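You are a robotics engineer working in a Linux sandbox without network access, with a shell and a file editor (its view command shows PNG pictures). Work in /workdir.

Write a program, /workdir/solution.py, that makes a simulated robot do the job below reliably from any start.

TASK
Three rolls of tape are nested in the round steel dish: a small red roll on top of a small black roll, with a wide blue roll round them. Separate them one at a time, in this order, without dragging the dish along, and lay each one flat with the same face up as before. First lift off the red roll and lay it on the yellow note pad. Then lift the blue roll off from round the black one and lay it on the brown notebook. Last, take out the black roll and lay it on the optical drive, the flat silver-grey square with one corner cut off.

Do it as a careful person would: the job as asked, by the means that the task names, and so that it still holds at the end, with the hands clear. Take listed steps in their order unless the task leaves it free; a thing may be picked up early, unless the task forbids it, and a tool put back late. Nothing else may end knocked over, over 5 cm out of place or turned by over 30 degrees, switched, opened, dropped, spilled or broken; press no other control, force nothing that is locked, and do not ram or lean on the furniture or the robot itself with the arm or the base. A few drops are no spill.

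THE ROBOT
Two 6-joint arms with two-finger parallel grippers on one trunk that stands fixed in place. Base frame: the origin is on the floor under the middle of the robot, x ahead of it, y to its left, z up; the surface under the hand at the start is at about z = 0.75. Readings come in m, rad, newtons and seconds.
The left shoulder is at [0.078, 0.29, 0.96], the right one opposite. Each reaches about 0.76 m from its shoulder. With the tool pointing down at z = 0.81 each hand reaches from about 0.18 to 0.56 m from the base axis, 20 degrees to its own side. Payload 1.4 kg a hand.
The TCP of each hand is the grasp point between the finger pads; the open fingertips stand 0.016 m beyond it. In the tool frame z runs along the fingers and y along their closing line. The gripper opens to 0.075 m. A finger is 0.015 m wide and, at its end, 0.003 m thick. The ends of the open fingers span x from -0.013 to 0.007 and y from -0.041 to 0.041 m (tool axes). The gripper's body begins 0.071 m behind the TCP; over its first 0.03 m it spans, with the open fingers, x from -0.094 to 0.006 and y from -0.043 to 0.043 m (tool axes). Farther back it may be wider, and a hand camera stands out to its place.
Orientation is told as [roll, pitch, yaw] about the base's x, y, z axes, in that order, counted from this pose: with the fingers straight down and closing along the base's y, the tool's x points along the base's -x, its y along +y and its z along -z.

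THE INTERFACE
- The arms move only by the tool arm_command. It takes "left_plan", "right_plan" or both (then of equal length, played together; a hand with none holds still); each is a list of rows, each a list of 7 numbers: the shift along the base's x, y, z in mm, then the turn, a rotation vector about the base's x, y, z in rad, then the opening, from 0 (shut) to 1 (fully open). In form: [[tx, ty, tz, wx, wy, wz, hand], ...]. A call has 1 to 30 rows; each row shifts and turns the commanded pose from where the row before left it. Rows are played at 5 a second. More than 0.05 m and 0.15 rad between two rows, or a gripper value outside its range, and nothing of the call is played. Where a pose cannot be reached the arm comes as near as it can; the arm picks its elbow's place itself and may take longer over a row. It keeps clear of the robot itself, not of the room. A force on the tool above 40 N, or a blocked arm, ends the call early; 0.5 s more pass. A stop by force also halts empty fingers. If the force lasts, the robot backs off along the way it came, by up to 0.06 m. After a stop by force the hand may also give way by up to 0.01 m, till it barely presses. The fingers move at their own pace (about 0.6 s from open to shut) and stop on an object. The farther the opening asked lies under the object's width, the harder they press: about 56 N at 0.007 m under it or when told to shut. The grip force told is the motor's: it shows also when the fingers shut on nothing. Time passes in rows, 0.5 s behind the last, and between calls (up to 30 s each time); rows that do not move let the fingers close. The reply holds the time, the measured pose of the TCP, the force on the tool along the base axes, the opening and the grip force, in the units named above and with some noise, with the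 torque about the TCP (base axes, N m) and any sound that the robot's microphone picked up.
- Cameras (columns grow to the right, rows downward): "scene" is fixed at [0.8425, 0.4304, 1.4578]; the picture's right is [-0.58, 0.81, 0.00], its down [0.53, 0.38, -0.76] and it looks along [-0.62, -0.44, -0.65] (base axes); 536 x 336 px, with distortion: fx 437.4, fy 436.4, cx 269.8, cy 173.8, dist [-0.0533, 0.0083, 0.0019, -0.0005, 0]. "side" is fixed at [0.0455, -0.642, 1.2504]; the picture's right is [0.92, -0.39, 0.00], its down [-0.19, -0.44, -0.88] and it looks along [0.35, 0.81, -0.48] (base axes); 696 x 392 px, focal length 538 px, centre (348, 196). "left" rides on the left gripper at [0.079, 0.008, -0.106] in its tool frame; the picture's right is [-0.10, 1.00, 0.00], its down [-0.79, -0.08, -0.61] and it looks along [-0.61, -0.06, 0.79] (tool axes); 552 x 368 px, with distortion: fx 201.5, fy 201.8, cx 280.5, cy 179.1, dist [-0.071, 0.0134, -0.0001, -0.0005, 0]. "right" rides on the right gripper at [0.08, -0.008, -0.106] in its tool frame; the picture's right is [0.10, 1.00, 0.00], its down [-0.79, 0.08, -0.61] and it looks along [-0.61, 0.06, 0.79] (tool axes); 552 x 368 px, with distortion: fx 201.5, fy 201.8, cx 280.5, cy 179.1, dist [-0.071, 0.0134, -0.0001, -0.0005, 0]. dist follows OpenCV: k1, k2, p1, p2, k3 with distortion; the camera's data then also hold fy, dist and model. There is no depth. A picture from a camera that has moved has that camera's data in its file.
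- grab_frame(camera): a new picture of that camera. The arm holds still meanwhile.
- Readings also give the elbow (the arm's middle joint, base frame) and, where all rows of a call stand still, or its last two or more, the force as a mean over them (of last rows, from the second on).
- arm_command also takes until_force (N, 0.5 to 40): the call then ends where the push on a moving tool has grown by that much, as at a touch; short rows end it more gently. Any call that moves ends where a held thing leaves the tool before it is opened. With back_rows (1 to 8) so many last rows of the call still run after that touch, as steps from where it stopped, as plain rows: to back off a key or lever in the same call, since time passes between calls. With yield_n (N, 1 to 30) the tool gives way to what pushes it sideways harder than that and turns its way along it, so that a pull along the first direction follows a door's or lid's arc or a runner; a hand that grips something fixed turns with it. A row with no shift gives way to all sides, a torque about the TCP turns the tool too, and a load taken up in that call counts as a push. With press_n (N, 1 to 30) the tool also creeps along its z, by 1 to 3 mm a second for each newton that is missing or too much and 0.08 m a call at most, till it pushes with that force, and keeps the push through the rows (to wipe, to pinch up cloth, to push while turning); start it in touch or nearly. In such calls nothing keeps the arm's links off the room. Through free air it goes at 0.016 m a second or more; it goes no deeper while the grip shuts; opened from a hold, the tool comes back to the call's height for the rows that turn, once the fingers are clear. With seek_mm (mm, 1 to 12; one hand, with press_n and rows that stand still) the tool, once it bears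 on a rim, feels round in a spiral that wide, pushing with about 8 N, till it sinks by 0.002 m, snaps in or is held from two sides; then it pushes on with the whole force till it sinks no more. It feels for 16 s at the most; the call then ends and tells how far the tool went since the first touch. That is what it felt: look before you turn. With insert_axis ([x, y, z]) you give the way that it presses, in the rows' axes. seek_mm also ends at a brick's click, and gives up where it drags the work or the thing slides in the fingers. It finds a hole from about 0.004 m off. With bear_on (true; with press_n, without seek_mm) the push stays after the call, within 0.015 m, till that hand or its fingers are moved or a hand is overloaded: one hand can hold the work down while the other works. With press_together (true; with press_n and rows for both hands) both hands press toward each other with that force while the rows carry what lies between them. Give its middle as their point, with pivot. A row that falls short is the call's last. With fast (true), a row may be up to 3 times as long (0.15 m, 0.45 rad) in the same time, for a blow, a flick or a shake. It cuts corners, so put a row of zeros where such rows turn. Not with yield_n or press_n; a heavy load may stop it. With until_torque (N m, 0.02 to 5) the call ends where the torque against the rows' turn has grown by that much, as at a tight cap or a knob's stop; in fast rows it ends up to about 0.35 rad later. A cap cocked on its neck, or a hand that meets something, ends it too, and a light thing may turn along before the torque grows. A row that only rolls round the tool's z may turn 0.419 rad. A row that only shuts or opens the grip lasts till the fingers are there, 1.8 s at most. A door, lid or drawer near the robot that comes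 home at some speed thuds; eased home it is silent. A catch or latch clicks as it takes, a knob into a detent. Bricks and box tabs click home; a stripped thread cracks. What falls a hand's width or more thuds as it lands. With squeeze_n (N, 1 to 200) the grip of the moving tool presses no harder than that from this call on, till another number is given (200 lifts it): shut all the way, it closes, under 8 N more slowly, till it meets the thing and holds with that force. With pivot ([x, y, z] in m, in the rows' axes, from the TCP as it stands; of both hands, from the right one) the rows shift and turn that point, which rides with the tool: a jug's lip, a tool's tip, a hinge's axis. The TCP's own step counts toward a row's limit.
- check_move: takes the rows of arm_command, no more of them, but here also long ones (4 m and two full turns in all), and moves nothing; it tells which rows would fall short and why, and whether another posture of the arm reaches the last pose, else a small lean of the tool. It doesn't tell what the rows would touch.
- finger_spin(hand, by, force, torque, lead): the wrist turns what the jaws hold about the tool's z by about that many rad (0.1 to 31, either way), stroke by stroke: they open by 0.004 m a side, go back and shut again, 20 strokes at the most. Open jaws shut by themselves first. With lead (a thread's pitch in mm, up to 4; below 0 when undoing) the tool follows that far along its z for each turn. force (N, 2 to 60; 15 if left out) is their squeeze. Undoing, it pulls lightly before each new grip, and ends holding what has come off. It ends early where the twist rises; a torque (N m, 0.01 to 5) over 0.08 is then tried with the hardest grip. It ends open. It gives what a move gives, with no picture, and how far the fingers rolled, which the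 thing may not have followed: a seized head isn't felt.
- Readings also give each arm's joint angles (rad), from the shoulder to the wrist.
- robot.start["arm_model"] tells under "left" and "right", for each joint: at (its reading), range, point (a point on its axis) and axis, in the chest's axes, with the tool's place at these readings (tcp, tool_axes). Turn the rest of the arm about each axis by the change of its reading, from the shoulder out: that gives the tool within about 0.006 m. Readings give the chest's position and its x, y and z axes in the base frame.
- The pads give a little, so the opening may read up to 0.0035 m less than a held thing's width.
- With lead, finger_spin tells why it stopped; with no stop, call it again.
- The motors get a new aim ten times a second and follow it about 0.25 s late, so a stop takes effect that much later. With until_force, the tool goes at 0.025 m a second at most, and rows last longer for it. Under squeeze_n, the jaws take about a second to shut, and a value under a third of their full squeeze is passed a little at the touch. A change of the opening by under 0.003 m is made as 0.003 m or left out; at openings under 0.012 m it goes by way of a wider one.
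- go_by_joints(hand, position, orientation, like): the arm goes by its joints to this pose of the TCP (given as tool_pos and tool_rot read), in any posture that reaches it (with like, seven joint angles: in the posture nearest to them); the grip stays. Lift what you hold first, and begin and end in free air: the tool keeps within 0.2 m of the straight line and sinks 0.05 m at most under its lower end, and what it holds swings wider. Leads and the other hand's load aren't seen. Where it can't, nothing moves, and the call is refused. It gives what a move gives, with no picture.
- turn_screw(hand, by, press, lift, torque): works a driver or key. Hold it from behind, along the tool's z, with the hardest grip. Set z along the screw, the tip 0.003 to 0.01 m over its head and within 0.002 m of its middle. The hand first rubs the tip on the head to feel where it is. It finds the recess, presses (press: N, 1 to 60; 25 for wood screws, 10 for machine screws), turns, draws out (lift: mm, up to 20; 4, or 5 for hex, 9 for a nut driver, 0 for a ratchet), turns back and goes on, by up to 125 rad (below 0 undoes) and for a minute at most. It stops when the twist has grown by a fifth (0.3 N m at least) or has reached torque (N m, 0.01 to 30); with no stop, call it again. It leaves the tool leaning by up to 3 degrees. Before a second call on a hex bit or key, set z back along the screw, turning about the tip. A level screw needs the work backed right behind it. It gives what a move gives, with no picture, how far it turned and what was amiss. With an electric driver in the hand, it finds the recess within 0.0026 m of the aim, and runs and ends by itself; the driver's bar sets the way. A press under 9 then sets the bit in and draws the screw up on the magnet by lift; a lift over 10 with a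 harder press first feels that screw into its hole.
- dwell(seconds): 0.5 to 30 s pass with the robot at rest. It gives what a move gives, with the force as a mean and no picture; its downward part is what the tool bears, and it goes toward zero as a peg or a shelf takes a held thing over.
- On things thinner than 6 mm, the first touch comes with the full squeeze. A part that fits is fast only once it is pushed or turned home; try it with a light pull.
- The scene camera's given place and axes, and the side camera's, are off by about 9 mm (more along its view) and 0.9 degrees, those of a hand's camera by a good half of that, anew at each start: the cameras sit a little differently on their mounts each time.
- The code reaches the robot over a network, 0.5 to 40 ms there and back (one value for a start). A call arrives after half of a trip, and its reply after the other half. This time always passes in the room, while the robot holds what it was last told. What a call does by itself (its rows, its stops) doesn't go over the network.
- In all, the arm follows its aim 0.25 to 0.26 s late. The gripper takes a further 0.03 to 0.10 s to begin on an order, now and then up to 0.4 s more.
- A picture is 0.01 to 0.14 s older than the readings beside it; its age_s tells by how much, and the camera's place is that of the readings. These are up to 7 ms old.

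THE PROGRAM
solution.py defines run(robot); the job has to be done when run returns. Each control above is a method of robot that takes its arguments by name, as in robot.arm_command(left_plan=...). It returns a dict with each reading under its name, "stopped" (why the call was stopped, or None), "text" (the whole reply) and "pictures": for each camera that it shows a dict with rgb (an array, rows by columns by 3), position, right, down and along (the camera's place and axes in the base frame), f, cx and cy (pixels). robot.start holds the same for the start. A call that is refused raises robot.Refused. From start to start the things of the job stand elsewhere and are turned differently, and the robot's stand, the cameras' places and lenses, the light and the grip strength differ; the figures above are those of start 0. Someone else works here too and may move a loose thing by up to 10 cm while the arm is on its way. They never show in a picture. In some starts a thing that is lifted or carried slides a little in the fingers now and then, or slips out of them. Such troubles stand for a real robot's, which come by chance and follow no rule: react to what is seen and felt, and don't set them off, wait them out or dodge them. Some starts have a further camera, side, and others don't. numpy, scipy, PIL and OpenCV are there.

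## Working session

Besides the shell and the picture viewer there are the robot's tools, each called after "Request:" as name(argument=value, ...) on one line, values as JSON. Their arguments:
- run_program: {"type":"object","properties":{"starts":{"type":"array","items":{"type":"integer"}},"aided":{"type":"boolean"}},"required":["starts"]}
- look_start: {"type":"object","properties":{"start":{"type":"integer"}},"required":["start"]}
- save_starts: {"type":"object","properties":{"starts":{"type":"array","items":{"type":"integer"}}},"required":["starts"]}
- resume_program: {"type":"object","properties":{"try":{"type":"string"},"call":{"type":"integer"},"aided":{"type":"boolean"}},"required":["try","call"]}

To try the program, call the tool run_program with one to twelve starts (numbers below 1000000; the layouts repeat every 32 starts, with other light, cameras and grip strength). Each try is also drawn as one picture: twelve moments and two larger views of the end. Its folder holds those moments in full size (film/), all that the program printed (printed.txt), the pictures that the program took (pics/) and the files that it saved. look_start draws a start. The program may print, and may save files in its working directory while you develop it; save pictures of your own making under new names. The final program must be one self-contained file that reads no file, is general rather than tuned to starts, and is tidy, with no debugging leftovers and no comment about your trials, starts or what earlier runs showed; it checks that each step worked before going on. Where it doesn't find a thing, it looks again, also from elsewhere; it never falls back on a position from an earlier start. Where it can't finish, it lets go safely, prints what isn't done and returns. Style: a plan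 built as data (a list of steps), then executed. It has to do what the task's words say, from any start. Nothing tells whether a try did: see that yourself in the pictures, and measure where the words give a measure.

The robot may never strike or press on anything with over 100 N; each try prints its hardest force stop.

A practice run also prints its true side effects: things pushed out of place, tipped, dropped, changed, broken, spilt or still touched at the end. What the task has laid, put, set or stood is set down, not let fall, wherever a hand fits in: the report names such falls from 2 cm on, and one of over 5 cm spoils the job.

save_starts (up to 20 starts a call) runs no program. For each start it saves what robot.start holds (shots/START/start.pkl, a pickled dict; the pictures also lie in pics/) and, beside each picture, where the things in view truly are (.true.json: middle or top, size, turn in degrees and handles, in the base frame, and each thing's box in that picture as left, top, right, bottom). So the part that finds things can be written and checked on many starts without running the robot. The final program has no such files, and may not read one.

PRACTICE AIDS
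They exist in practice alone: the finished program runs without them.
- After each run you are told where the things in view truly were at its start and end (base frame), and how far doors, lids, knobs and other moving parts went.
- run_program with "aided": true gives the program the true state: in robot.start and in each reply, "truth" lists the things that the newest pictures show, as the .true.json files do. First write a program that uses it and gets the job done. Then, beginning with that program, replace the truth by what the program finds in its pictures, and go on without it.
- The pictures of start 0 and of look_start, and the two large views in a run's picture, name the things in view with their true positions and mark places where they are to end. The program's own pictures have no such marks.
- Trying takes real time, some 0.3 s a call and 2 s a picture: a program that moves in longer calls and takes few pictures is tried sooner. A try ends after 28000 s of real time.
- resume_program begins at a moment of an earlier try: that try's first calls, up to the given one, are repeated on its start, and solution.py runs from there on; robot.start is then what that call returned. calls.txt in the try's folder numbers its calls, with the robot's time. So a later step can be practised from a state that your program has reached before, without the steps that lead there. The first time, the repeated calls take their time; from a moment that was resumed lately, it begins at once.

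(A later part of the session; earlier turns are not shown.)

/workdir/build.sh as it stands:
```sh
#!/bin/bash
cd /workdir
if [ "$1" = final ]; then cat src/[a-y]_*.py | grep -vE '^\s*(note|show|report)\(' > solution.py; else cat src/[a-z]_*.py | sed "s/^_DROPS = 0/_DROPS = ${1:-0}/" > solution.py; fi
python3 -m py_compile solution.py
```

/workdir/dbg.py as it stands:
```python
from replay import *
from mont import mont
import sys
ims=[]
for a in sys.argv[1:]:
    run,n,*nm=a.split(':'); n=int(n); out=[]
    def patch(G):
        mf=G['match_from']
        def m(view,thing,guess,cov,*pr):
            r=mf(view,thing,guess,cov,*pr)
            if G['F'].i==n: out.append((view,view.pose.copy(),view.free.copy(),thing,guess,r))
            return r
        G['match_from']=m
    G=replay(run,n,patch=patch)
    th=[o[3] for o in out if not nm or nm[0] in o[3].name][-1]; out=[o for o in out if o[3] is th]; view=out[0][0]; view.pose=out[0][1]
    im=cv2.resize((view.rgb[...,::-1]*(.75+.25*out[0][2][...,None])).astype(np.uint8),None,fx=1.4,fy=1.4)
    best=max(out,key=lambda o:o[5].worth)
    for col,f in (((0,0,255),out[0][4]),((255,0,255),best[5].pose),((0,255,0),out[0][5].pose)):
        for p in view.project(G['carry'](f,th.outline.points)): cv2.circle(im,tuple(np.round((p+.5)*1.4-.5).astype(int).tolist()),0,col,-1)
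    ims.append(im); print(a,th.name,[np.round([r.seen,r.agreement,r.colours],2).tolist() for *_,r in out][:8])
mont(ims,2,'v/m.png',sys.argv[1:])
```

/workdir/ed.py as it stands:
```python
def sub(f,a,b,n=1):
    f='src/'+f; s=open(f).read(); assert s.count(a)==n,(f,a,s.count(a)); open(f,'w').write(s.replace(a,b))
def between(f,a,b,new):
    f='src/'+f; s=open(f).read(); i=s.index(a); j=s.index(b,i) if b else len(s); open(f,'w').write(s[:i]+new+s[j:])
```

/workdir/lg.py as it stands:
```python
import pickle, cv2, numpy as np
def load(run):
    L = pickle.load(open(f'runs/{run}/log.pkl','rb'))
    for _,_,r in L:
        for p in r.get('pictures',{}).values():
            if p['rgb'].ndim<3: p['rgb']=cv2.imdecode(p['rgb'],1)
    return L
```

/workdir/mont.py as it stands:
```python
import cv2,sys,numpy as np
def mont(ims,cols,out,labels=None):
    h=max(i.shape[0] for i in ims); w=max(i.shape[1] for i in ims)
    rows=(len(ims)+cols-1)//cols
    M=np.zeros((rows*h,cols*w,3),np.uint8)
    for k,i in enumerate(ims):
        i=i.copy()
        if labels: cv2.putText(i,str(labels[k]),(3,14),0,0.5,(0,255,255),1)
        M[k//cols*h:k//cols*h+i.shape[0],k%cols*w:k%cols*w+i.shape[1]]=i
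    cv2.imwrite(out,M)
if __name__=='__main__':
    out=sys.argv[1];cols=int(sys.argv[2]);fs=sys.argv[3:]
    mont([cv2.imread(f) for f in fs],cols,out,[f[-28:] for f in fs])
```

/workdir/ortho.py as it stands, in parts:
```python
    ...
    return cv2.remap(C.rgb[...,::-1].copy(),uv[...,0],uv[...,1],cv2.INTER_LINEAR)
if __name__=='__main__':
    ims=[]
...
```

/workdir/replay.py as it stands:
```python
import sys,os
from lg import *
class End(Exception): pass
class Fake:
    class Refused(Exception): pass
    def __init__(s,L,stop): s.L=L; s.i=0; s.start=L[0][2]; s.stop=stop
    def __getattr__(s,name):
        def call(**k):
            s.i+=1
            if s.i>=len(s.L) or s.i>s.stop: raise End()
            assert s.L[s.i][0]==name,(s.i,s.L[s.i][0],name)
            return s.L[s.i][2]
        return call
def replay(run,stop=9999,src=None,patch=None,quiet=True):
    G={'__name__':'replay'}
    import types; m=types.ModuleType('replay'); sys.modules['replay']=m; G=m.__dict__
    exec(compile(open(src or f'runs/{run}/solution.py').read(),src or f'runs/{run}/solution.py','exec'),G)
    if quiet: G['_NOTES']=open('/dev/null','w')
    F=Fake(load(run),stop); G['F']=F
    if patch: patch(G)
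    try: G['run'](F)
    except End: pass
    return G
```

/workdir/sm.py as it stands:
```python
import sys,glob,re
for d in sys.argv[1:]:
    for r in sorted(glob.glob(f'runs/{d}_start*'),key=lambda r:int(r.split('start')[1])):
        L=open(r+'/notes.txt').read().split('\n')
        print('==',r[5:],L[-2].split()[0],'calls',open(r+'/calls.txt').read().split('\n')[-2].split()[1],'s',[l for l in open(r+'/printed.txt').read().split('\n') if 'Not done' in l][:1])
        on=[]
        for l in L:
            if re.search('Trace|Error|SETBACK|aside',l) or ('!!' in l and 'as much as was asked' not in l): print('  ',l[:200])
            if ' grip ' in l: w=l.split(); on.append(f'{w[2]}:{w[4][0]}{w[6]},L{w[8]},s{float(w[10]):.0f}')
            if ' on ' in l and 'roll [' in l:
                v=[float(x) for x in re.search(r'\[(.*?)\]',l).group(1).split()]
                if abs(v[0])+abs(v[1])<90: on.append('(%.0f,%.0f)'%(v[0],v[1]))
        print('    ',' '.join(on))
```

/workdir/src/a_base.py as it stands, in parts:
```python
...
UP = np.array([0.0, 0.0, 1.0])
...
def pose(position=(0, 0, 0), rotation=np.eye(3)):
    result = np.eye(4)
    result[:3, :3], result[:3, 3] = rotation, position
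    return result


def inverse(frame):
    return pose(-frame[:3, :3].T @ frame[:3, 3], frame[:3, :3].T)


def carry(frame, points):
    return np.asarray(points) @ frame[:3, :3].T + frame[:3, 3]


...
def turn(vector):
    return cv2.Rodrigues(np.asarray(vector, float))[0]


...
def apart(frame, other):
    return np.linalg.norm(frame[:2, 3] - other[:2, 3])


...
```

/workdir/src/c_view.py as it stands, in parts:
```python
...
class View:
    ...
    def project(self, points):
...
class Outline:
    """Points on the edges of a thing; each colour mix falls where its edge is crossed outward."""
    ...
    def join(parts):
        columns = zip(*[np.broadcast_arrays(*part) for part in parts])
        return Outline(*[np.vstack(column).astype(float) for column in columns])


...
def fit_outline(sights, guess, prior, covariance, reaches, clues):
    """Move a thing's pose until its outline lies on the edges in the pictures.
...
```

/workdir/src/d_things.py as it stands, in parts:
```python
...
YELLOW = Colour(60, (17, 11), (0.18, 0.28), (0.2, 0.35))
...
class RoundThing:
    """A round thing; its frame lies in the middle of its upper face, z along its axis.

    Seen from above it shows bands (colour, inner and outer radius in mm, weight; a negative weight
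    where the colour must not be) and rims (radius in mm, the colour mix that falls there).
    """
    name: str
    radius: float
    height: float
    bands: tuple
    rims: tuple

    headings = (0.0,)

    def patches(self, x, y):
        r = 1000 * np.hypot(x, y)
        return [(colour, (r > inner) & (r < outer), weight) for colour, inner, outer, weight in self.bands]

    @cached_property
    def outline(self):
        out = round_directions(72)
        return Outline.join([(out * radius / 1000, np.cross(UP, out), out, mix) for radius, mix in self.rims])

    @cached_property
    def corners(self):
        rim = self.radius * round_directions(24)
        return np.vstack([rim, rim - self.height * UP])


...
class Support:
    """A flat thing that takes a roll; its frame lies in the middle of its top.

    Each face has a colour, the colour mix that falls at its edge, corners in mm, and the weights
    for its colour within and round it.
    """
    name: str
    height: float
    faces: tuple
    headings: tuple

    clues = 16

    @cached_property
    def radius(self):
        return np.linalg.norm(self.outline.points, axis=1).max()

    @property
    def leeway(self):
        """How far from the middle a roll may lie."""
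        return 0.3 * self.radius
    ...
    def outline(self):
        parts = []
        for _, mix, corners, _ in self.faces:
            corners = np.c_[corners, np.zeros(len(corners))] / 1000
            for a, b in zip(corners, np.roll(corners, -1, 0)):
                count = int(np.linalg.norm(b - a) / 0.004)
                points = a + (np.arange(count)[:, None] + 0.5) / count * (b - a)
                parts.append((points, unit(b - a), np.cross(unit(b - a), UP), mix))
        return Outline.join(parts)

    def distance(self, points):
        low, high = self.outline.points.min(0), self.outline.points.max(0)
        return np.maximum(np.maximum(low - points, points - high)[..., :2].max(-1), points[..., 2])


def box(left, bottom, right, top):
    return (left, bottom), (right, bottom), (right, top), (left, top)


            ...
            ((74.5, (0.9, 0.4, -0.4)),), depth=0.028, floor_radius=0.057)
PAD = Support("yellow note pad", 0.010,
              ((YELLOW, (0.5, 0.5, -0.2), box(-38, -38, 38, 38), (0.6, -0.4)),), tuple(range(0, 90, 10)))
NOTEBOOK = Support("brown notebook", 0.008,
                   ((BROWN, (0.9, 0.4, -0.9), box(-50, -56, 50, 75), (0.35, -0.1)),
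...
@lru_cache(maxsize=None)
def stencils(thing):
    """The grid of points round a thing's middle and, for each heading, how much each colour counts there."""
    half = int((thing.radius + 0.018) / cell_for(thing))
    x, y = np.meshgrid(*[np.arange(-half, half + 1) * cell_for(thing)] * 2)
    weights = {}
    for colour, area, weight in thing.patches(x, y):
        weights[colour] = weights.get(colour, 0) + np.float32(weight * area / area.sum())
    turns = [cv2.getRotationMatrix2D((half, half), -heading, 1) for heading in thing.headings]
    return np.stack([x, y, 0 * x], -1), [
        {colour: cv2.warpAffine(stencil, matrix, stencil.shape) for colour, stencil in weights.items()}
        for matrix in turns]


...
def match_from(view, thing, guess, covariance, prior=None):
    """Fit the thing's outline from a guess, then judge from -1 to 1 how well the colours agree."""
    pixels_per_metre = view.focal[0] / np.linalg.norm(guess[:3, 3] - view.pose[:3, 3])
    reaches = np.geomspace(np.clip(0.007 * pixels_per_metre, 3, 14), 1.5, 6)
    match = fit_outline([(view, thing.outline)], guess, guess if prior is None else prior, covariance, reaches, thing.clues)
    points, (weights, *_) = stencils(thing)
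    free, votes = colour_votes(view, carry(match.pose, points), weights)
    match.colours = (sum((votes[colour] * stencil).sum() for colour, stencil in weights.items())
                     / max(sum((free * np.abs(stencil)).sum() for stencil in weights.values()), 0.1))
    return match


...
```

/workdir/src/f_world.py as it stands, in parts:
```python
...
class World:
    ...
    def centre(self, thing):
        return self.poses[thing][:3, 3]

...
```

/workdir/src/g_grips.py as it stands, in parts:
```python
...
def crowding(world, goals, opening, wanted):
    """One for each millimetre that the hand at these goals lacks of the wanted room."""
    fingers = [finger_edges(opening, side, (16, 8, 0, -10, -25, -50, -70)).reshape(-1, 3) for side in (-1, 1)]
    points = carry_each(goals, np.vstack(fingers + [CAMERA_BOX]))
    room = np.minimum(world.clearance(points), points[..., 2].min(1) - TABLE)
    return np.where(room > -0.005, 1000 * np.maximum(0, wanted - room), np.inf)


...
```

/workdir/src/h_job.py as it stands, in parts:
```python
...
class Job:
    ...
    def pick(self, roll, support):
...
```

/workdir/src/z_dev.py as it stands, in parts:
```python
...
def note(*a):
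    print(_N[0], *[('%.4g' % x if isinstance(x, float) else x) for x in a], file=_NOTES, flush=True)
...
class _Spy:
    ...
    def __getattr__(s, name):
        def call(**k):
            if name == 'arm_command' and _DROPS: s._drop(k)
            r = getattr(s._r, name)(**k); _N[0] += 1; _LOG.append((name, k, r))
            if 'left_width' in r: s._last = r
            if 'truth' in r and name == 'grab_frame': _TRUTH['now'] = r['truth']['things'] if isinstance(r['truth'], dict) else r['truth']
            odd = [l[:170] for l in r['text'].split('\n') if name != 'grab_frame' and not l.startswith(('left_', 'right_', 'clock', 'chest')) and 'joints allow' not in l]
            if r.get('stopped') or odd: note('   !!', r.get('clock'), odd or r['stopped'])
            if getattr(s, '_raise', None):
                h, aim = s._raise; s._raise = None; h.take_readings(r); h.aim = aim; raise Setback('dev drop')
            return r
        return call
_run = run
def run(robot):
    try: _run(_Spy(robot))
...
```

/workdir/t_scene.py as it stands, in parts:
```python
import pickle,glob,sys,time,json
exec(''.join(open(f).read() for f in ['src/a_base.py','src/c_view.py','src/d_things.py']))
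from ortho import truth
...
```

```bash
cd /workdir && python3 - <<'E'
from ed import *
sub('d_things.py','''    @cached_property
    def corners(self):''','''    def outline_from(self, camera):
        return self.outline

    @cached_property
    def corners(self):''')
sub('d_things.py','''    headings: tuple

    clues = 16''','''    headings: tuple
    coloured_sides: bool = False

    clues = 16''')
sub('d_things.py','''        return Outline.join(parts)

    def distance''','''        return Outline.join(parts)

    def outline_from(self, camera):
        """Where the sides have the colour of the top, the edges that face the camera show at the foot."""
        points, outward = self.outline.points, self.outline.outward
        low = self.coloured_sides & (((camera - points) * outward).sum(1) > 0)
        return replace(self.outline, points=points - np.outer(low, self.height * UP))

    def distance''')
sub('d_things.py','''PAD = Support("yellow note pad", 0.010,
              ((YELLOW, (0.5, 0.5, -0.2), box(-38, -38, 38, 38), (0.6, -0.4)),), tuple(range(0, 90, 10)))''','''PAD = Support("yellow note pad", 0.010,
              ((YELLOW, (0.5, 0.5, -0.2), box(-38, -38, 38, 38), (0.6, -0.4)),), tuple(range(0, 90, 10)),
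              coloured_sides=True)''')
sub('d_things.py','''    match = fit_outline([(view, thing.outline)], guess,''','''    outline = thing.outline_from(carry(inverse(guess), view.pose[:3, 3]))
    match = fit_outline([(view, outline)], guess,''')
E
./build.sh; cat t_scene.py; python3 t_scene.py 2>&1 | tail -12
```

```text
import pickle,glob,sys,time,json
exec(''.join(open(f).read() for f in ['src/a_base.py','src/c_view.py','src/d_things.py']))
from ortho import truth
from lg import load
np.set_printoptions(precision=1,suppress=True,linewidth=170)
names={RED:'masking tape',BLUE:'masking tape',DISH:'masking tape',PAD:'sticky notes',NOTEBOOK:'brown notebook',DRIVE:'optical drive'}
def pics(cam):
    for s in sorted(int(x[6:]) for x in glob.glob('shots/*')):
        d=pickle.load(open(f'shots/{s}/start.pkl','rb'))
        if cam in d['pictures']: yield s,d['pictures'][cam]
    if cam=='scene':
      for r in sorted(glob.glob('runs/00[79]_*')):
        L=load(r[5:]); yield int(r.split('start')[1]),[x[2]['pictures']['scene'] for x in L[1:] if x[1].get('camera')=='scene'][0]
for cam in sys.argv[1:]:
  S={t:[] for t in names};F={t:[0] for t in names};t0=time.time()
  for s,p in pics(cam):
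    T=truth(s);V=View(p);E={}
    for th,n in names.items():
        Ms=[match_from(V,th,g,spread_of(.02,.001,.1,15)) for g in flat_guesses(V,th,FIRST_LEVELS[th],WORK_AREA)]
        F[th]+=[m.worth for m in convincing(Ms) if np.linalg.norm(m.pose[:2,3]-T[n]['centre'][:2])>.06]
        M=best_of(convincing(Ms))
        if M is None: print(cam,s,th.name,'missing',[np.round([m.seen,m.agreement,m.colours],2).tolist() for m in Ms[:2]]) if th is not DISH else 0;continue
        E[th]=e=(M.pose[:2,3]-T[n]['centre'][:2])*1000
        rel=e-E.get(RED,e);S[th].append([M.seen,M.agreement,M.colours,np.hypot(*e)/100,np.hypot(*rel)/100])
        if np.hypot(*rel)>20 or np.hypot(*e)>50: print(cam,s,th.name,e,np.round(S[th][-1],2).tolist())
  for th in [t for t in S if S[t]]: print(th.name,len(S[th]),'min',np.min(S[th],0).round(2).tolist(),'med',np.median(S[th],0).round(2).tolist(),'max',np.max(S[th],0).round(2).tolist()[3:],'false %.2f'%max(F[th]))
  print(time.time()-t0)
```

```bash
cd /workdir && python3 t_scene.py scene 2>&1 | tail -12; python3 - <<'E'
from ed import *
# dev: make the program's belief wrong by up to 10 cm at chosen moments, as if someone had moved the thing
sub('z_dev.py','_run = run\n','''def _mover():
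    rng = None; count = {}
    def wrap(name, pick):
        old = getattr(Job, name)
        def new(job, *a, **k):
            nonlocal rng
            rng = rng or np.random.default_rng(int(abs(job.robot.start['left_tool_pos'][0]) * 1e4) - _DROPS)
            thing = pick(job, *a)
            if thing and (name, thing) not in count:
                count[name, thing] = 1
                if rng.random() < 0.4:
                    w = job.world; a0 = rng.uniform(0, 6.28); d = rng.uniform(0.04, 0.1) * np.array([np.cos(a0), np.sin(a0), 0]); base = w.poses[thing]
                    spin = turn(UP * rng.uniform(-0.5, 0.5))
                    for o in list(w.poses):
                        if apart(w.poses[o], base) < 0.03: w.poses[o] = pose(w.centre(o) + d, spin @ w.poses[o][:3, :3])
                    note('DEV MOVE', name, thing.name, d * 1000)
            return old(job, *a, **k)
        setattr(Job, name, new)
    wrap('locate', lambda job, thing, *a: thing if thing in job.world.poses else None)
    wrap('line_up', lambda job, grip: grip.roll)
    wrap('lower', lambda job, seat, support: support)
if _DROPS < 0: _mover()
_run = run
''')
sub('z_dev.py',"if name == 'arm_command' and _DROPS:","if name == 'arm_command' and _DROPS > 0:")
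E
./build.sh -1; sed -i 's/Trace|Error|SETBACK|aside/Trace|Error|SETBACK|aside|DEV MOVE/' sm.py
```

```text
scene 16 yellow note pad missing [[1.0, 0.5, 1.0], [1.0, 0.29, 0.87]]
scene 15 yellow note pad missing [[1.0, 0.49, 0.94], [1.0, 0.49, 0.94]]
scene 16 yellow note pad missing [[1.0, 0.49, 1.0], [1.0, 0.29, 0.87]]
red roll 60 min [1.0, 0.59, 0.65, 0.03, 0.0] med [1.0, 0.8, 0.82, 0.17, 0.0] max [0.39, 0.0] false 0.00
blue roll 60 min [1.0, 0.55, 0.58, 0.03, 0.0] med [1.0, 0.72, 0.81, 0.17, 0.01] max [0.41, 0.04] false 0.00
steel dish 38 min [1.0, 0.5, 0.33, 0.04, 0.01] med [1.0, 0.65, 0.51, 0.17, 0.02] max [0.44, 0.06] false 0.00
yellow note pad 57 min [1.0, 0.5, 0.73, 0.06, 0.0] med [1.0, 0.74, 0.9, 0.18, 0.04] max [0.41, 0.17] false 0.00
brown notebook 60 min [0.98, 0.65, 0.53, 0.04, 0.01] med [1.0, 0.87, 0.89, 0.16, 0.03] max [0.41, 0.09] false 0.44
optical drive 60 min [0.77, 0.54, 0.71, 0.04, 0.01] med [1.0, 0.79, 0.95, 0.16, 0.04] max [0.43, 0.14] false 0.37
58.38582444190979
```

Request:
run_program(starts=[32,33,34,35,36,37], aided=true)

```text
start 32: the program ran to its end; ended at 301 s after 228 calls; force stops 0; side effects: none; picture: runs/023_start32/film.png
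truly, at the start (base frame, m): insulating tape middle [0.35, 0.048, 0.792], turned -90.0 degrees; sticky notes middle [0.426, -0.228, 0.755], turned -162.0 degrees; masking tape middle [0.35, 0.048, 0.776], turned -90.0 degrees; brown notebook middle [0.524, 0.039, 0.753], turned 156.0 degrees; insulating tape middle [0.35, 0.048, 0.773], turned -90.0 degrees; optical drive middle [0.337, 0.294, 0.756], turned -157.0 degrees; steel parts dish middle [0.35, 0.048, 0.771], turned -90.0 degrees; brown notebook cover middle [0.524, 0.039, 0.758], turned to -0.0 degrees (shut 0.0, open 180.0); crumpled tissue middle [0.767, 0.264, 0.76]; cross head screwdriver middle [0.717, 0.357, 0.758], turned -102.0 degrees
truly, at the end (base frame, m): insulating tape middle [0.434, -0.225, 0.769], turned -124.0 degrees; sticky notes middle [0.426, -0.228, 0.755], turned -162.0 degrees; masking tape middle [0.523, 0.041, 0.771], turned -46.0 degrees; brown notebook middle [0.524, 0.039, 0.753], turned 156.0 degrees; insulating tape middle [0.337, 0.294, 0.772], turned -50.0 degrees; optical drive middle [0.337, 0.294, 0.756], turned -157.0 degrees
truly, parts that move: brown notebook cover turns from 0 (shut) to 180 (open) degrees: -0 at the start, -0 to -0 on the way, -0 at the end; green notebook cover turns from 0 (shut) to 180 (open) degrees: -0 at the start, -0 to -0 on the way, -0 at the end
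Setback in 'lay the red roll on the yellow note pad': the yellow note pad is not where it was
Setback in 'lay the red roll on the yellow note pad': the yellow note pad is not where it was
Setback in 'lay the red roll on the yellow note pad': the yellow note pad is not where it was
Setback in 'lay the red roll on the yellow note pad': the red roll did not come down on its place
Setback in 'lay the blue roll on the brown notebook': the left arm stopped: stopped in row 9 (left hand): the held thing left the tool; the commanded pose is now the measured one
Setback in 'lay the blue roll on the brown notebook': the brown notebook is not where it was
Setback in 'lay the black roll on the optical drive': the black roll is not where it was

start 33: the program ran to its end; ended at 303 s after 209 calls; force stops 0; side effects: none; picture: runs/023_start33/film.png
truly, at the start (base frame, m): insulating tape middle [0.389, 0.01, 0.792], turned -90.0 degrees; sticky notes middle [0.438, -0.195, 0.755], turned 165.0 degrees; masking tape middle [0.389, 0.01, 0.776], turned -90.0 degrees; brown notebook middle [0.559, 0.01, 0.753], turned 0.0 degrees; insulating tape middle [0.389, 0.01, 0.773], turned -90.0 degrees; optical drive middle [0.381, 0.254, 0.756], turned -80.0 degrees; steel parts dish middle [0.389, 0.01, 0.771], turned -90.0 degrees; brown notebook cover middle [0.56, 0.01, 0.758], turned to -0.0 degrees (shut 0.0, open 180.0); green notebook cover middle [0.689, -0.286, 0.757], turned to -0.0 degrees (shut 0.0, open 180.0); green notebook middle [0.689, -0.285, 0.753], turned -94.0 degrees; usb charger middle [0.704, -0.038, 0.764], turned 124.0 degrees; white usb plug middle [0.742, -0.013, 0.764], turned 124.0 degrees
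truly, at the end (base frame, m): insulating tape middle [0.441, -0.193, 0.769], turned -116.0 degrees; sticky notes middle [0.438, -0.195, 0.755], turned 165.0 degrees; masking tape middle [0.558, 0.01, 0.771], turned -75.0 degrees; brown notebook middle [0.559, 0.01, 0.753], turned 0.0 degrees; insulating tape middle [0.383, 0.254, 0.772], turned -56.0 degrees; optical drive middle [0.381, 0.254, 0.756], turned -80.0 degrees
truly, parts that move: brown notebook cover turns from 0 (shut) to 180 (open) degrees: -0 at the start, -0 to -0 on the way, -0 at the end; green notebook cover turns from 0 (shut) to 180 (open) degrees: -0 at the start, -0 to -0 on the way, -0 at the end; laptop lid turns from 0 (shut) to 130 (open) degrees: -0 at the start, -0 to -0 on the way, -0 at the end; battery lock slider slides from 0 (shut) to 6 (open) mm: 0 at the start, 0 to 0 on the way, 0 at the end
Setback in 'lay the red roll on the yellow note pad': the red roll is not where it was
Setback in 'lay the red roll on the yellow note pad': the yellow note pad is not where it was
Setback in 'lay the black roll on the optical drive': the optical drive is not where it was

start 34: the program ran to its end; ended at 262 s after 185 calls; force stops 0; side effects: none; picture: runs/023_start34/film.png
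truly, at the start (base frame, m): insulating tape middle [0.4, -0.13, 0.792], turned -90.0 degrees; sticky notes middle [0.421, -0.301, 0.755], turned 36.0 degrees; masking tape middle [0.4, -0.13, 0.776], turned -90.0 degrees; brown notebook middle [0.6, -0.037, 0.753], turned 99.0 degrees; insulating tape middle [0.4, -0.13, 0.773], turned -90.0 degrees; optical drive middle [0.534, 0.122, 0.756], turned 105.0 degrees; steel parts dish middle [0.4, -0.13, 0.771], turned -90.0 degrees; brown notebook cover middle [0.6, -0.037, 0.758], turned to -0.0 degrees (shut 0.0, open 180.0)
truly, at the end (base frame, m): insulating tape middle [0.423, -0.301, 0.769], turned -117.0 degrees; sticky notes middle [0.421, -0.301, 0.755], turned 36.0 degrees; masking tape middle [0.6, -0.035, 0.771], turned -93.0 degrees; brown notebook middle [0.6, -0.037, 0.753], turned 99.0 degrees; insulating tape middle [0.538, 0.12, 0.772], turned -60.0 degrees; optical drive middle [0.534, 0.122, 0.756], turned 105.0 degrees
truly, parts that move: brown notebook cover turns from 0 (shut) to 180 (open) degrees: -0 at the start, -0 to -0 on the way, -0 at the end; green notebook cover turns from 0 (shut) to 180 (open) degrees: -0 at the start, -0 to -0 on the way, -0 at the end; speaker volume knob turns from 0 (shut) to 270 (open) degrees: 0 at the start, 0 to 0 on the way, 0 at the end; laptop lid turns from 0 (shut) to 130 (open) degrees: -0 at the start, -0 to -0 on the way, -0 at the end
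Setback in 'lay the blue roll on the brown notebook': the blue roll is not where it was
Setback in 'lay the black roll on the optical drive': the black roll is not where it was

start 35: the program ran to its end; ended at 250 s after 187 calls; force stops 0; side effects: none; picture: runs/023_start35/film.png
truly, at the start (base frame, m): insulating tape middle [0.35, 0.017, 0.792], turned -90.0 degrees; sticky notes middle [0.457, -0.177, 0.755], turned -47.0 degrees; masking tape middle [0.35, 0.017, 0.776], turned -90.0 degrees; brown notebook middle [0.543, 0.021, 0.753], turned -65.0 degrees; insulating tape middle [0.35, 0.017, 0.773], turned -90.0 degrees; optical drive middle [0.338, 0.213, 0.756], turned 103.0 degrees; steel parts dish middle [0.35, 0.017, 0.771], turned -90.0 degrees; brown notebook cover middle [0.543, 0.02, 0.758], turned to -0.0 degrees (shut 0.0, open 180.0)
truly, at the end (base frame, m): insulating tape middle [0.458, -0.174, 0.769], turned -119.0 degrees; sticky notes middle [0.457, -0.177, 0.755], turned -47.0 degrees; masking tape middle [0.544, 0.02, 0.771], turned -89.0 degrees; brown notebook middle [0.543, 0.021, 0.753], turned -65.0 degrees; insulating tape middle [0.341, 0.213, 0.772], turned -62.0 degrees; optical drive middle [0.338, 0.213, 0.756], turned 103.0 degrees
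truly, parts that move: brown notebook cover turns from 0 (shut) to 180 (open) degrees: -0 at the start, -0 to -0 on the way, -0 at the end; green notebook cover turns from 0 (shut) to 180 (open) degrees: -0 at the start, -0 to -0 on the way, -0 at the end; battery lock slider slides from 0 (shut) to 6 (open) mm: 0 at the start, 0 to 0 on the way, 0 at the end; laptop lid turns from 0 (shut) to 130 (open) degrees: -0 at the start, -0 to -0 on the way, -0 at the end
Setback in 'lay the black roll on the optical drive': the optical drive is not where it was

start 36: the program ran to its end; ended at 500 s after 450 calls; force stops 0; side effects: none; picture: runs/023_start36/film.png
truly, at the start (base frame, m): insulating tape middle [0.4, -0.12, 0.792], turned -90.0 degrees; sticky notes middle [0.458, -0.352, 0.755], turned -140.0 degrees; masking tape middle [0.4, -0.12, 0.776], turned -90.0 degrees; brown notebook middle [0.6, -0.098, 0.753], turned 38.0 degrees; insulating tape middle [0.4, -0.12, 0.773], turned -90.0 degrees; optical drive middle [0.393, 0.073, 0.756], turned -176.0 degrees; steel parts dish middle [0.4, -0.12, 0.771], turned -90.0 degrees; brown notebook cover middle [0.6, -0.098, 0.758], turned to -0.0 degrees (shut 0.0, open 180.0); green notebook cover middle [0.739, -0.336, 0.757], turned to -0.0 degrees (shut 0.0, open 180.0)
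truly, at the end (base frame, m): insulating tape middle [0.462, -0.353, 0.769], turned -123.0 degrees; sticky notes middle [0.459, -0.353, 0.755], turned -140.0 degrees; masking tape middle [0.599, -0.097, 0.771], turned -101.0 degrees; brown notebook middle [0.6, -0.098, 0.753], turned 38.0 degrees; insulating tape middle [0.394, 0.075, 0.772], turned -71.0 degrees; optical drive middle [0.393, 0.073, 0.756], turned -176.0 degrees
truly, parts that move: brown notebook cover turns from 0 (shut) to 180 (open) degrees: -0 at the start, -0 to -0 on the way, -0 at the end; green notebook cover turns from 0 (shut) to 180 (open) degrees: -0 at the start, -0 to -0 on the way, -0 at the end
Setback in 'lay the red roll on the yellow note pad': the yellow note pad is not where it was
Not done: see that the red roll still lies on the note pad

start 37: the program ran to its end; ended at 238 s after 174 calls; force stops 0; side effects: none; picture: runs/023_start37/film.png
truly, at the start (base frame, m): insulating tape middle [0.35, -0.131, 0.792], turned -90.0 degrees; sticky notes middle [0.47, -0.397, 0.755], turned 6.0 degrees; masking tape middle [0.35, -0.131, 0.776], turned -90.0 degrees; brown notebook middle [0.537, -0.112, 0.753], turned 160.0 degrees; insulating tape middle [0.35, -0.131, 0.773], turned -90.0 degrees; optical drive middle [0.538, 0.1, 0.756], turned 50.0 degrees; steel parts dish middle [0.35, -0.131, 0.771], turned -90.0 degrees; brown notebook cover middle [0.537, -0.112, 0.758], turned to -0.0 degrees (shut 0.0, open 180.0); green notebook cover middle [0.689, -0.336, 0.757], turned to -0.0 degrees (shut 0.0, open 180.0); green notebook middle [0.689, -0.335, 0.753], turned -94.0 degrees
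truly, at the end (base frame, m): insulating tape middle [0.471, -0.399, 0.769], turned -135.0 degrees; sticky notes middle [0.47, -0.397, 0.755], turned 6.0 degrees; masking tape middle [0.538, -0.114, 0.771], turned -97.0 degrees; brown notebook middle [0.537, -0.112, 0.753], turned 160.0 degrees; insulating tape middle [0.537, 0.102, 0.772], turned -57.0 degrees; optical drive middle [0.538, 0.1, 0.756], turned 50.0 degrees
truly, parts that move: brown notebook cover turns from 0 (shut) to 180 (open) degrees: -0 at the start, -0 to -0 on the way, -0 at the end; green notebook cover turns from 0 (shut) to 180 (open) degrees: -0 at the start, -0 to -0 on the way, -0 at the end
Setback in 'lay the red roll on the yellow note pad': the red roll is not where it was
Setback in 'lay the blue roll on the brown notebook': the blue roll is not where it was
```

```bash
cd /workdir && python3 sm.py 023 | cut -c1-220; grep -E -A1 "see (yellow|red)|MOVE|SETB|touch|seat" runs/023_start32/notes.txt | grep -v "^--" | awk '$1>36 && $1<100' | grep -v "held\|see red" | cut -c1-120 | head -70
```

```text
== 023_start32 226 calls 301.3 s []
   11 DEV MOVE locate yellow note pad [-93.9    6.16   0.  ]
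   36 DEV MOVE lower yellow note pad [ 15.06 -89.92   0.  ]
   38 SETBACK the yellow note pad is not where it was
   46 SETBACK the yellow note pad is not where it was
   61 SETBACK the yellow note pad is not where it was
   75 SETBACK the red roll did not come down on its place
   96 DEV MOVE locate brown notebook [61.75 61.95  0.  ]
   98 DEV MOVE locate blue roll [  1.51 -74.37   0.  ]
   125    !! 165.1 ['stopped in row 9 (left hand): the held thing left the tool; the commanded pose is now the measured one']
   125 SETBACK the left arm stopped: stopped in row 9 (left hand): the held thing left the tool; the commanded pose is now the measured one
   153 DEV MOVE lower brown notebook [-83.38  34.61   0.  ]
   155 SETBACK the brown notebook is not where it was
   174 DEV MOVE locate optical drive [ -1.46 -51.73   0.  ]
   178 DEV MOVE line_up black roll [ 65.02 -32.26   0.  ]
   181 SETBACK the black roll is not where it was
     red:r0,L15,s0 (3,1) blue:l1,L15,s0 blue:l1,L25,s0 blue:l1,L25,s-30 (1,-1) black:l0,L15,s15 black:l0,L15,s0 (2,-1) (0,-2) (6,0)
== 023_start33 207 calls 302.6 s []
   15 DEV MOVE line_up red roll [-47.75  26.88   0.  ]
   18 SETBACK the red roll is not where it was
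   37 DEV MOVE lower yellow note pad [42.97 63.62  0.  ]
   39 SETBACK the yellow note pad is not where it was
   63 DEV MOVE locate brown notebook [ 36.73 -77.87   0.  ]
   118 DEV MOVE locate optical drive [-86.34  28.33   0.  ]
   120 DEV MOVE locate black roll [52.91 35.87  0.  ]
   145 DEV MOVE lower optical drive [-40.03  59.82   0.  ]
   147 SETBACK the optical drive is not where it was
     red:r0,L15,s0 red:r0,L15,s0 (0,2) blue:l-1,L30,s0 blue:l-1,L30,s0 (-1,-0) black:l0,L15,s0 (-2,-2) (2,4) (2,-1)
== 023_start34 183 calls 262.1 s []
   46 DEV MOVE locate blue roll [56.08 -4.01  0.  ]
   48 DEV MOVE line_up blue roll [-44.56  -9.84   0.  ]
   51 SETBACK the blue roll is not where it was
   97 DEV MOVE locate black roll [52.24 34.92  0.  ]
   104 DEV MOVE line_up black roll [58.98 68.22  0.  ]
   107 SETBACK the black roll is not where it was
     red:r0,L15,s0 (-1,-1) blue:r-1,L20,s0 blue:r1,L40,s0 (2,-0) black:l0,L25,s0 black:l0,L25,s0 black:l0,L25,s0 (-2,-3) (1,-1) (-17,-19) red:r0,L15,s0 (-1,-0)
== 023_start35 185 calls 250.4 s []
   54 DEV MOVE locate blue roll [-18.31 -92.3    0.  ]
   124 DEV MOVE lower optical drive [ 29.17 -27.93   0.  ]
   126 SETBACK the optical drive is not where it was
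     red:r0,L15,s0 (-3,-1) blue:l-1,L20,s0 blue:l-1,L20,s0 (2,2) black:l0,L15,s0 (-1,-2) (1,1) (2,-39) red:r0,L15,s0 (0,2)
== 023_start36 444 calls 500.4 s ['Not done: see that the red roll still lies on the note pad']
   11 DEV MOVE locate yellow note pad [ 51.94 -84.97   0.  ]
   31 DEV MOVE lower yellow note pad [ 57.11 -31.21   0.  ]
   33 SETBACK the yellow note pad is not where it was
   55 DEV MOVE locate blue roll [-92.43  36.89   0.  ]
     red:r0,L15,s0 (2,-0) blue:r1,L30,s0 (1,1) black:r0,L15,s0 (-1,-2) (1,1) (-37,-3) red:r0,L15,s0 (-40,-2) red:r0,L15,s0 (-40,-2) red:r0,L15,s0 (-42,-2) red:r0,L15,s0 (-39,-0) red:r0,L15,s0 (-40,1) red:r0,L15,s0 (-40,-
== 023_start37 172 calls 238.1 s []
   13 DEV MOVE locate red roll [-6.48 54.26  0.  ]
   15 DEV MOVE line_up red roll [43.43 59.73  0.  ]
   18 SETBACK the red roll is not where it was
   58 DEV MOVE line_up blue roll [ 34.84 -61.03   0.  ]
   61 SETBACK the blue roll is not where it was
     red:r0,L15,s0 red:r0,L15,s0 (-2,2) blue:r-1,L15,s0 blue:r-1,L15,s0 (-3,1) black:l0,L20,s0 black:l0,L15,s0 (2,3) (-3,3) (-1,4)
38   see yellow note pad None
38 SETBACK the yellow note pad is not where it was
42   see yellow note pad [0.78 0.92 0.9 ]
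42     at [0.427, -0.228, 0.76] tilt 0 err [1.3 0.3 0. ] r lift -0.2 skew [ 0.88 -1.35] sd [2.4 0.4 0.6] elbow 1.76
42 seat [ 0.  0. 19.] 0
44   see yellow note pad [0.57 0.99 0.38]
44     at [0.427, -0.228, 0.76] tilt 0 err [1.5 0.5 0. ] r lift -0.4 skew [ 0.95 -1.26] sd [0.7 1.  1.1] elbow 1.87
46   see yellow note pad None
46 SETBACK the yellow note pad is not where it was
50   see yellow note pad None
50   see brown notebook None
52   see yellow note pad None
54   see yellow note pad None
54   see brown notebook [0.46 0.89 0.6 ]
56   see yellow note pad [0.75 0.91 0.54]
56     at [0.431, -0.226, 0.76] tilt 0 err [4.7 2.1 0. ] r lift 1.5 skew [ 2.6  -2.08] sd [1.  1.3 1.8] elbow 1.76
56 seat [ 0.  0. 19.] 0
58   see yellow note pad [0.63 0.96 0.39]
58     at [0.428, -0.225, 0.76] tilt 0 err [2.4 2.8 0. ] r lift 0.2 skew [ 2.59 -1.88] sd [0.7 1.  1.3] elbow 1.86
61   see yellow note pad None
61 SETBACK the yellow note pad is not where it was
65   see yellow note pad [1.   0.84 0.89]
65     at [0.426, -0.22, 0.76] tilt 0 err [-0.2  7.8  0. ] r lift -0.5 skew [3.02 0.19] sd [1.6 0.5 0.7] elbow 1.80
65 seat [ 0.  0. 19.] 0
67   see yellow note pad None
69   see yellow note pad None
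73   see yellow note pad [0.47 0.97 0.31]
73     at [0.432, -0.226, 0.76] tilt 0 err [6.4 2.1 0. ] r lift 0.9 skew [2.72 0.1 ] sd [0.7 0.8 0.9] elbow 1.98
75   see yellow note pad [0.58 0.95 0.36]
75     at [0.427, -0.228, 0.76] tilt 0 err [ 1.2 -0.2  0. ] r lift 0.9 skew [ 2.6  -0.18] sd [0.5 0.7 0.9] elbow 1.95
75 touch [7.95 5.52 2.22]
75 SETBACK the red roll did not come down on its place
79   see yellow note pad [1.   0.71 0.33]
79     at [0.43, -0.227, 0.76] tilt 0 err [4.3 0.7 0. ] r lift -0.8 skew [ 0.94 -0.27] sd [1.7 0.5 0.5] elbow 1.81
79 seat [ 0.  0. 19.] 0
81   see yellow note pad None
85   see yellow note pad [0.61 1.   0.35]
85     at [0.427, -0.227, 0.76] tilt 0 err [0.5 0.8 0. ] r lift -0.2 skew [ 1.04 -0.37] sd [0.5 0.8 0.9] elbow 1.94
87   see yellow note pad [0.49 0.99 0.4 ]
87     at [0.432, -0.226, 0.76] tilt 0 err [6.  1.6 0. ] r lift 0.0 skew [ 0.98 -0.21] sd [0.5 0.7 0.8] elbow 1.98
89   see yellow note pad [0.51 1.   0.32]
89     at [0.432, -0.227, 0.76] tilt 0 err [6.5 1.4 0. ] r lift 0.3 skew [ 1.03 -0.19] sd [0.4 0.7 0.8] elbow 1.96
89 touch [1.26 0.73 1.  ]
95     at [0.434, -0.226, 0.779] tilt 0 err [-0.1 -0.5  0.5] r lift -0.6 skew [ 1.12 -0.34] sd [1.4 0.7 0.6] elbow 1.91
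95   see yellow note pad [0.64 0.95 0.44]
95     at [0.431, -0.228, 0.76] tilt 0 err [5.5 0.2 0. ] r lift 0.2 skew [ 0.92 -0.51] sd [1.3 0.6 0.6] elbow 1.91
96 DEV MOVE locate brown notebook [61.75 61.95  0.  ]
98   see black roll [1.   0.91 0.49]
98 DEV MOVE locate blue roll [  1.51 -74.37   0.  ]
```

```bash
cd /workdir && for s in 34 35 36; do grep -E -A1 "see (yellow|red)|on red" runs/023_start$s/notes.txt | grep -v "^--" | awk -v a=$(( s==34?138:(s==35?140:125) )) '$1>a && $1<a+22' | grep -v "held" | cut -c1-120 | head -16; echo; done; python3 dbg.py 023_start32:46:yellow 023_start32:52:yellow 023_start32:67:yellow 023_start32:79:yellow | grep -v Setb
```

```text
155   see red roll [1.   0.84 0.94]
155     at [0.423, -0.302, 0.779] tilt 0 err [ 0.3 -0.2  0.5] r lift -4.3 skew [0.19 1.17] sd [1.  0.9 0.9] elbow 1.78
155   see yellow note pad None
155 on red roll [-17.49 -19.05  19.  ]
155 grip red roll right side 0 lean 15 swing 0 depth 0.012 cost 3.125
158   see red roll [1.   0.88 0.96]
158     at [0.422, -0.303, 0.779] tilt 0 err [-1.  -1.3  0.5] r lift -2.6 skew [1.04 1.22] sd [0.6 0.5 0.5] elbow 1.99

151   see red roll [1.  0.9 0.9]
151     at [0.451, -0.183, 0.779] tilt 0 err [-5.7 -5.6  0.5] l lift -3.7 skew [2.24 2.21] sd [2.8 0.5 0.7] elbow 1.19
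151   see yellow note pad None
151   see brown notebook [0.5  0.92 0.69]
153   see red roll [0.94 0.95 0.9 ]
153     at [0.455, -0.179, 0.779] tilt 0 err [-2.1 -2.   0.5] l lift -5.0 skew [2.01 2.17] sd [1.9 0.3 0.4] elbow 0.91
153   see yellow note pad [0.54 0.99 0.75]
153     at [0.455, -0.18, 0.76] tilt 0 err [-1.9 -3.2  0. ] l lift -5.2 skew [1.9  1.97] sd [2.1 0.4 0.6] elbow 0.91
157   see red roll [1.   0.79 0.94]
157     at [0.457, -0.174, 0.779] tilt 0 err [-0.1  2.7  0.5] r lift -4.1 skew [-1.37  0.78] sd [1.4 0.9 0.9] elbow 1.58
157   see yellow note pad None
157   see brown notebook None
157 on red roll [  1.52 -39.23  19.  ]
157 grip red roll right side 0 lean 15 swing 0 depth 0.012 cost 3.043
160   see red roll [1.   0.87 0.96]
160     at [0.457, -0.174, 0.779] tilt 0 err [-0.4  3.4  0.5] r lift -3.2 skew [-0.36  1.07] sd [0.7 0.5 0.6] elbow 1.70

138   see red roll [1.   0.92 0.97]
138     at [0.463, -0.35, 0.779] tilt 0 err [-1.4  1.5  0.5] r lift -1.6 skew [-1.25 -1.34] sd [1.  0.8 0.9] elbow 1.46
138   see yellow note pad None
138   see brown notebook [0.37 0.95 0.9 ]
138 on red roll [-36.57  -3.09  19.  ]
138 grip red roll right side 0 lean 15 swing 0 depth 0.012 cost 2.552
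141   see red roll [1.   0.93 0.97]
141     at [0.463, -0.351, 0.779] tilt 0 err [-0.8  0.   0.5] r lift -0.5 skew [-1.45 -0.93] sd [0.6 0.4 0.5] elbow 1.72
144   see red roll [1.   0.89 0.95]
144     at [0.463, -0.351, 0.779] tilt 0 err [-0.6 -0.4  0.5] r lift -0.7 skew [-1.48 -0.83] sd [0.5 0.4 0.4] elbow 1.75

023_start32:46:yellow yellow note pad [[0.53, 0.98, 0.16], [0.57, 0.99, 0.12], [0.53, 0.98, 0.16], [0.57, 0.99, 0.12], [0.57, 0.99, 0.12], [0.57, 0.99, 0.12], [0.53, 0.98, 0.16]]
023_start32:52:yellow yellow note pad [[0.92, 0.21, -0.27], [0.92, 0.21, -0.27], [0.92, 0.21, -0.27], [0.92, 0.21, -0.27], [0.99, 0.27, -0.25], [0.99, 0.27, -0.25], [0.92, 0.21, -0.27], [0.37, 0.0, 0.81]]
023_start32:67:yellow yellow note pad [[0.58, 0.96, 0.08], [0.58, 0.96, 0.08], [0.58, 0.96, 0.08], [0.61, 0.96, 0.07], [0.58, 0.96, 0.08], [0.58, 0.96, 0.08], [0.58, 0.96, 0.08]]
023_start32:79:yellow yellow note pad [[1.0, 0.34, 0.09], [1.0, 0.15, 0.05], [1.0, 0.31, 0.09], [1.0, 0.34, 0.09], [1.0, 0.22, 0.03], [1.0, 0.22, 0.03], [1.0, 0.15, 0.05], [1.0, 0.71, 0.33]]
```

View /workdir/v/m.png

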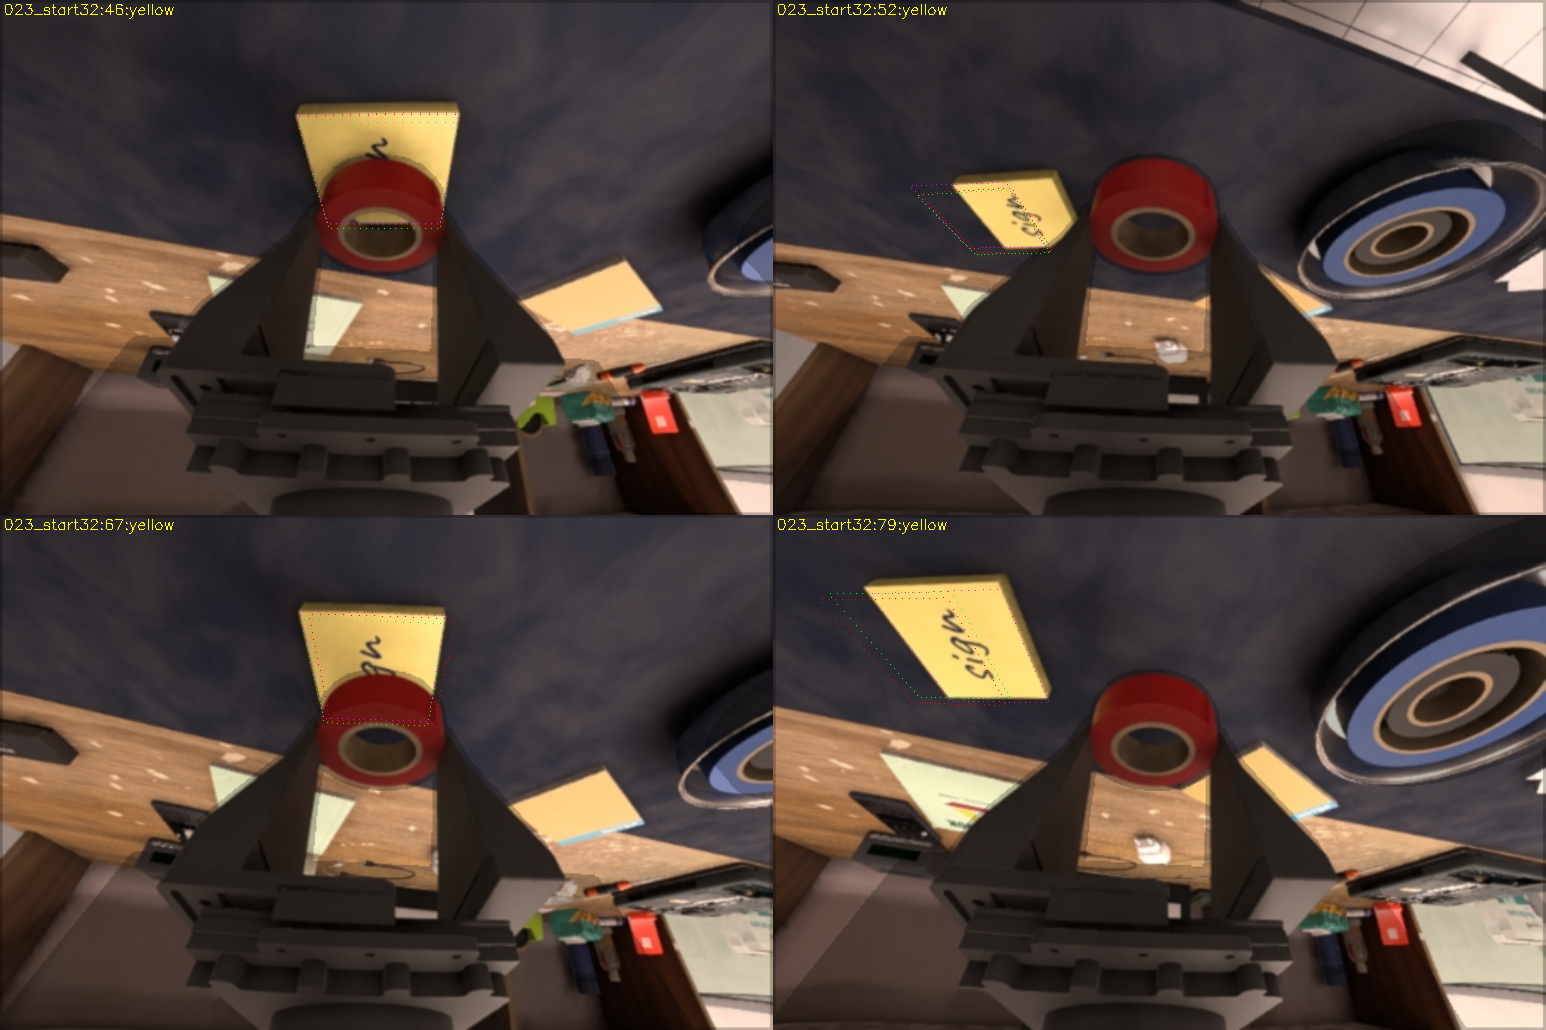

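```bash
cd /workdir && grep -E "^(134|136|138|1[67][0-9]) " runs/023_start36/notes.txt | grep -v "held\|miss\|down" | cut -c1-100 | awk '$1<139 || $1>165' | head -60; echo; grep -E "^(42|50|52) " runs/023_start32/notes.txt | cut -c1-100
```

```text
138   see red roll [1.   0.92 0.97]
138     at [0.463, -0.35, 0.779] tilt 0 err [-1.4  1.5  0.5] r lift -1.6 skew [-1.25 -1.34] sd [1.  
138   see blue roll [1.   0.84 0.82]
138     at [0.609, -0.104, 0.783] tilt 0 err [10.4 -7.3 -0.5] r lift -1.2 skew [-1.36 -0.9 ] sd [1.4
138   see steel dish [0.42 0.94 0.85]
138     at [0.41, -0.117, 0.792] tilt 0 err [10.4  2.6  0. ] r lift -1.1 skew [-1.4  -0.81] sd [2.  
138   see yellow note pad None
138   see brown notebook [0.37 0.95 0.9 ]
138     at [0.61, -0.106, 0.758] tilt 0 err [ 9.5 -8.4  1. ] r lift -0.8 skew [-1.42 -0.94] sd [2.3 
138 on red roll [-36.57  -3.09  19.  ]
138 grip red roll right side 0 lean 15 swing 0 depth 0.012 cost 2.552
170   see red roll [1.   0.92 0.98]
170     at [0.46, -0.351, 0.779] tilt 0 err [-1.1  1.   0.5] r lift -1.2 skew [-1.61 -0.82] sd [0.9 
170   see blue roll [1.   0.85 0.79]
170     at [0.61, -0.104, 0.783] tilt 0 err [11.3 -6.8 -0.5] r lift -0.6 skew [-1.46 -0.74] sd [1.5 
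170   see steel dish [0.39 0.9  0.79]
170     at [0.411, -0.117, 0.792] tilt 0 err [11.4  2.7  0. ] r lift -0.5 skew [-1.48 -0.68] sd [2. 
170   see yellow note pad None
170 on red roll [-40.45  -2.28  19.  ]
170 grip red roll right side 0 lean 15 swing 0 depth 0.012 cost 2.54
173   see red roll [1.   0.92 0.97]
173     at [0.46, -0.35, 0.779] tilt 0 err [-1.3  1.7  0.5] r lift -0.2 skew [-1.51 -0.84] sd [0.7 0
176   see red roll [1.   0.89 0.95]
176     at [0.46, -0.351, 0.779] tilt 0 err [-1.   1.5  0.5] r lift -0.6 skew [-1.5  -0.82] sd [0.5 
179   see red roll [1.   0.88 0.93]
179     at [0.46, -0.351, 0.779] tilt 0 err [-1.3  1.1  0.5] r lift -0.4 skew [-1.48 -0.81] sd [0.4 

42   see red roll [0.87 0.77 0.89]
42 held [-4.6   0.03  3.69] [15.41  0.24] 0.059
42   see yellow note pad [0.78 0.92 0.9 ]
42     at [0.427, -0.228, 0.76] tilt 0 err [1.3 0.3 0. ] r lift -0.2 skew [ 0.88 -1.35] sd [2.4 0.4 
42 seat [ 0.  0. 19.] 0
50   see red roll [0.88 0.81 0.9 ]
50 held [-5.04  0.04  5.62] [16.57  0.12] 0.059
50   see black roll None
50   see blue roll [0.93 0.95 0.55]
50     at [0.352, 0.048, 0.789] tilt 0 err [1.7 0.2 0.5] r lift -0.0 skew [ 0.88 -0.44] sd [0.9 0.2 
50   see steel dish None
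50   see yellow note pad None
50   see brown notebook None
52   see red roll [0.88 0.9  0.9 ]
52 held [-5.04  0.04  5.62] [16.63  0.1 ] 0.059
52   see black roll None
52   see blue roll [1.   0.92 0.37]
52     at [0.352, 0.047, 0.789] tilt 0 err [ 2.1 -0.8  0.5] r lift -0.5 skew [ 0.82 -0.41] sd [1.1 0
52   see steel dish None
52   see yellow note pad None
```

```bash
cd /workdir && cat > t_wb.py <<'E'
# gather colours of the things and of the fingers in the hand cameras, per start and hand
from replay import *
import glob,io,contextlib,pickle
from multiprocessing import Pool
def one(r):
    out=[]
    def patch(G):
        sf=G['World'].sight_flat
        def m(self,hand,view,thing,match,*a):
            if match is not None and match.seen>0.5:
                pts,(w,*_)=G['stencils'](thing); px=view.project(G['carry'](match.pose,pts)); rgb=G['sample'](view.rgb,px); fr=G['sample'](view.free,px)>.99
                st=next(iter(w.values())); sel=(st>0)&fr
                fp=np.array([G['finger_edges'](hand.width,s,np.linspace(0,-45,12)).mean(0) for s in(-1,1)]).reshape(-1,3)
                f=G['sample'](view.rgb,view.project(G['carry'](hand.tool,fp)))
                if sel.sum()>30: out.append((hand.name,thing.name,G['F'].i,np.median(rgb[sel],0),np.median(f,0),match.colours,np.uint8(view.rgb[::4,::4])))
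            return sf(self,hand,view,thing,match,*a)
        G['World'].sight_flat=m
    try:
        with contextlib.redirect_stdout(io.StringIO()): replay(r,150,patch=patch)
    except Exception as e: print(r,repr(e)[:80])
    return r,out
if __name__=='__main__':
    cv2.setNumThreads(1)
    runs={int(r.split('start')[1]):r[5:] for r in sorted(glob.glob('runs/01[6-9]*')+glob.glob('runs/02[0-2]*'))}
    runs.update({int(r.split('start')[1]):r[5:] for r in sorted(glob.glob('runs/023*'))})
    pickle.dump(dict(Pool(os.cpu_count()).map(one,list(runs.values()))),open('wb.pkl','wb'))
E
nproc; time OMP_NUM_THREADS=1 OPENBLAS_NUM_THREADS=1 python3 t_wb.py
```

```text
2
real	4m46.456s
user	8m38.751s
sys	0m1.324s
```

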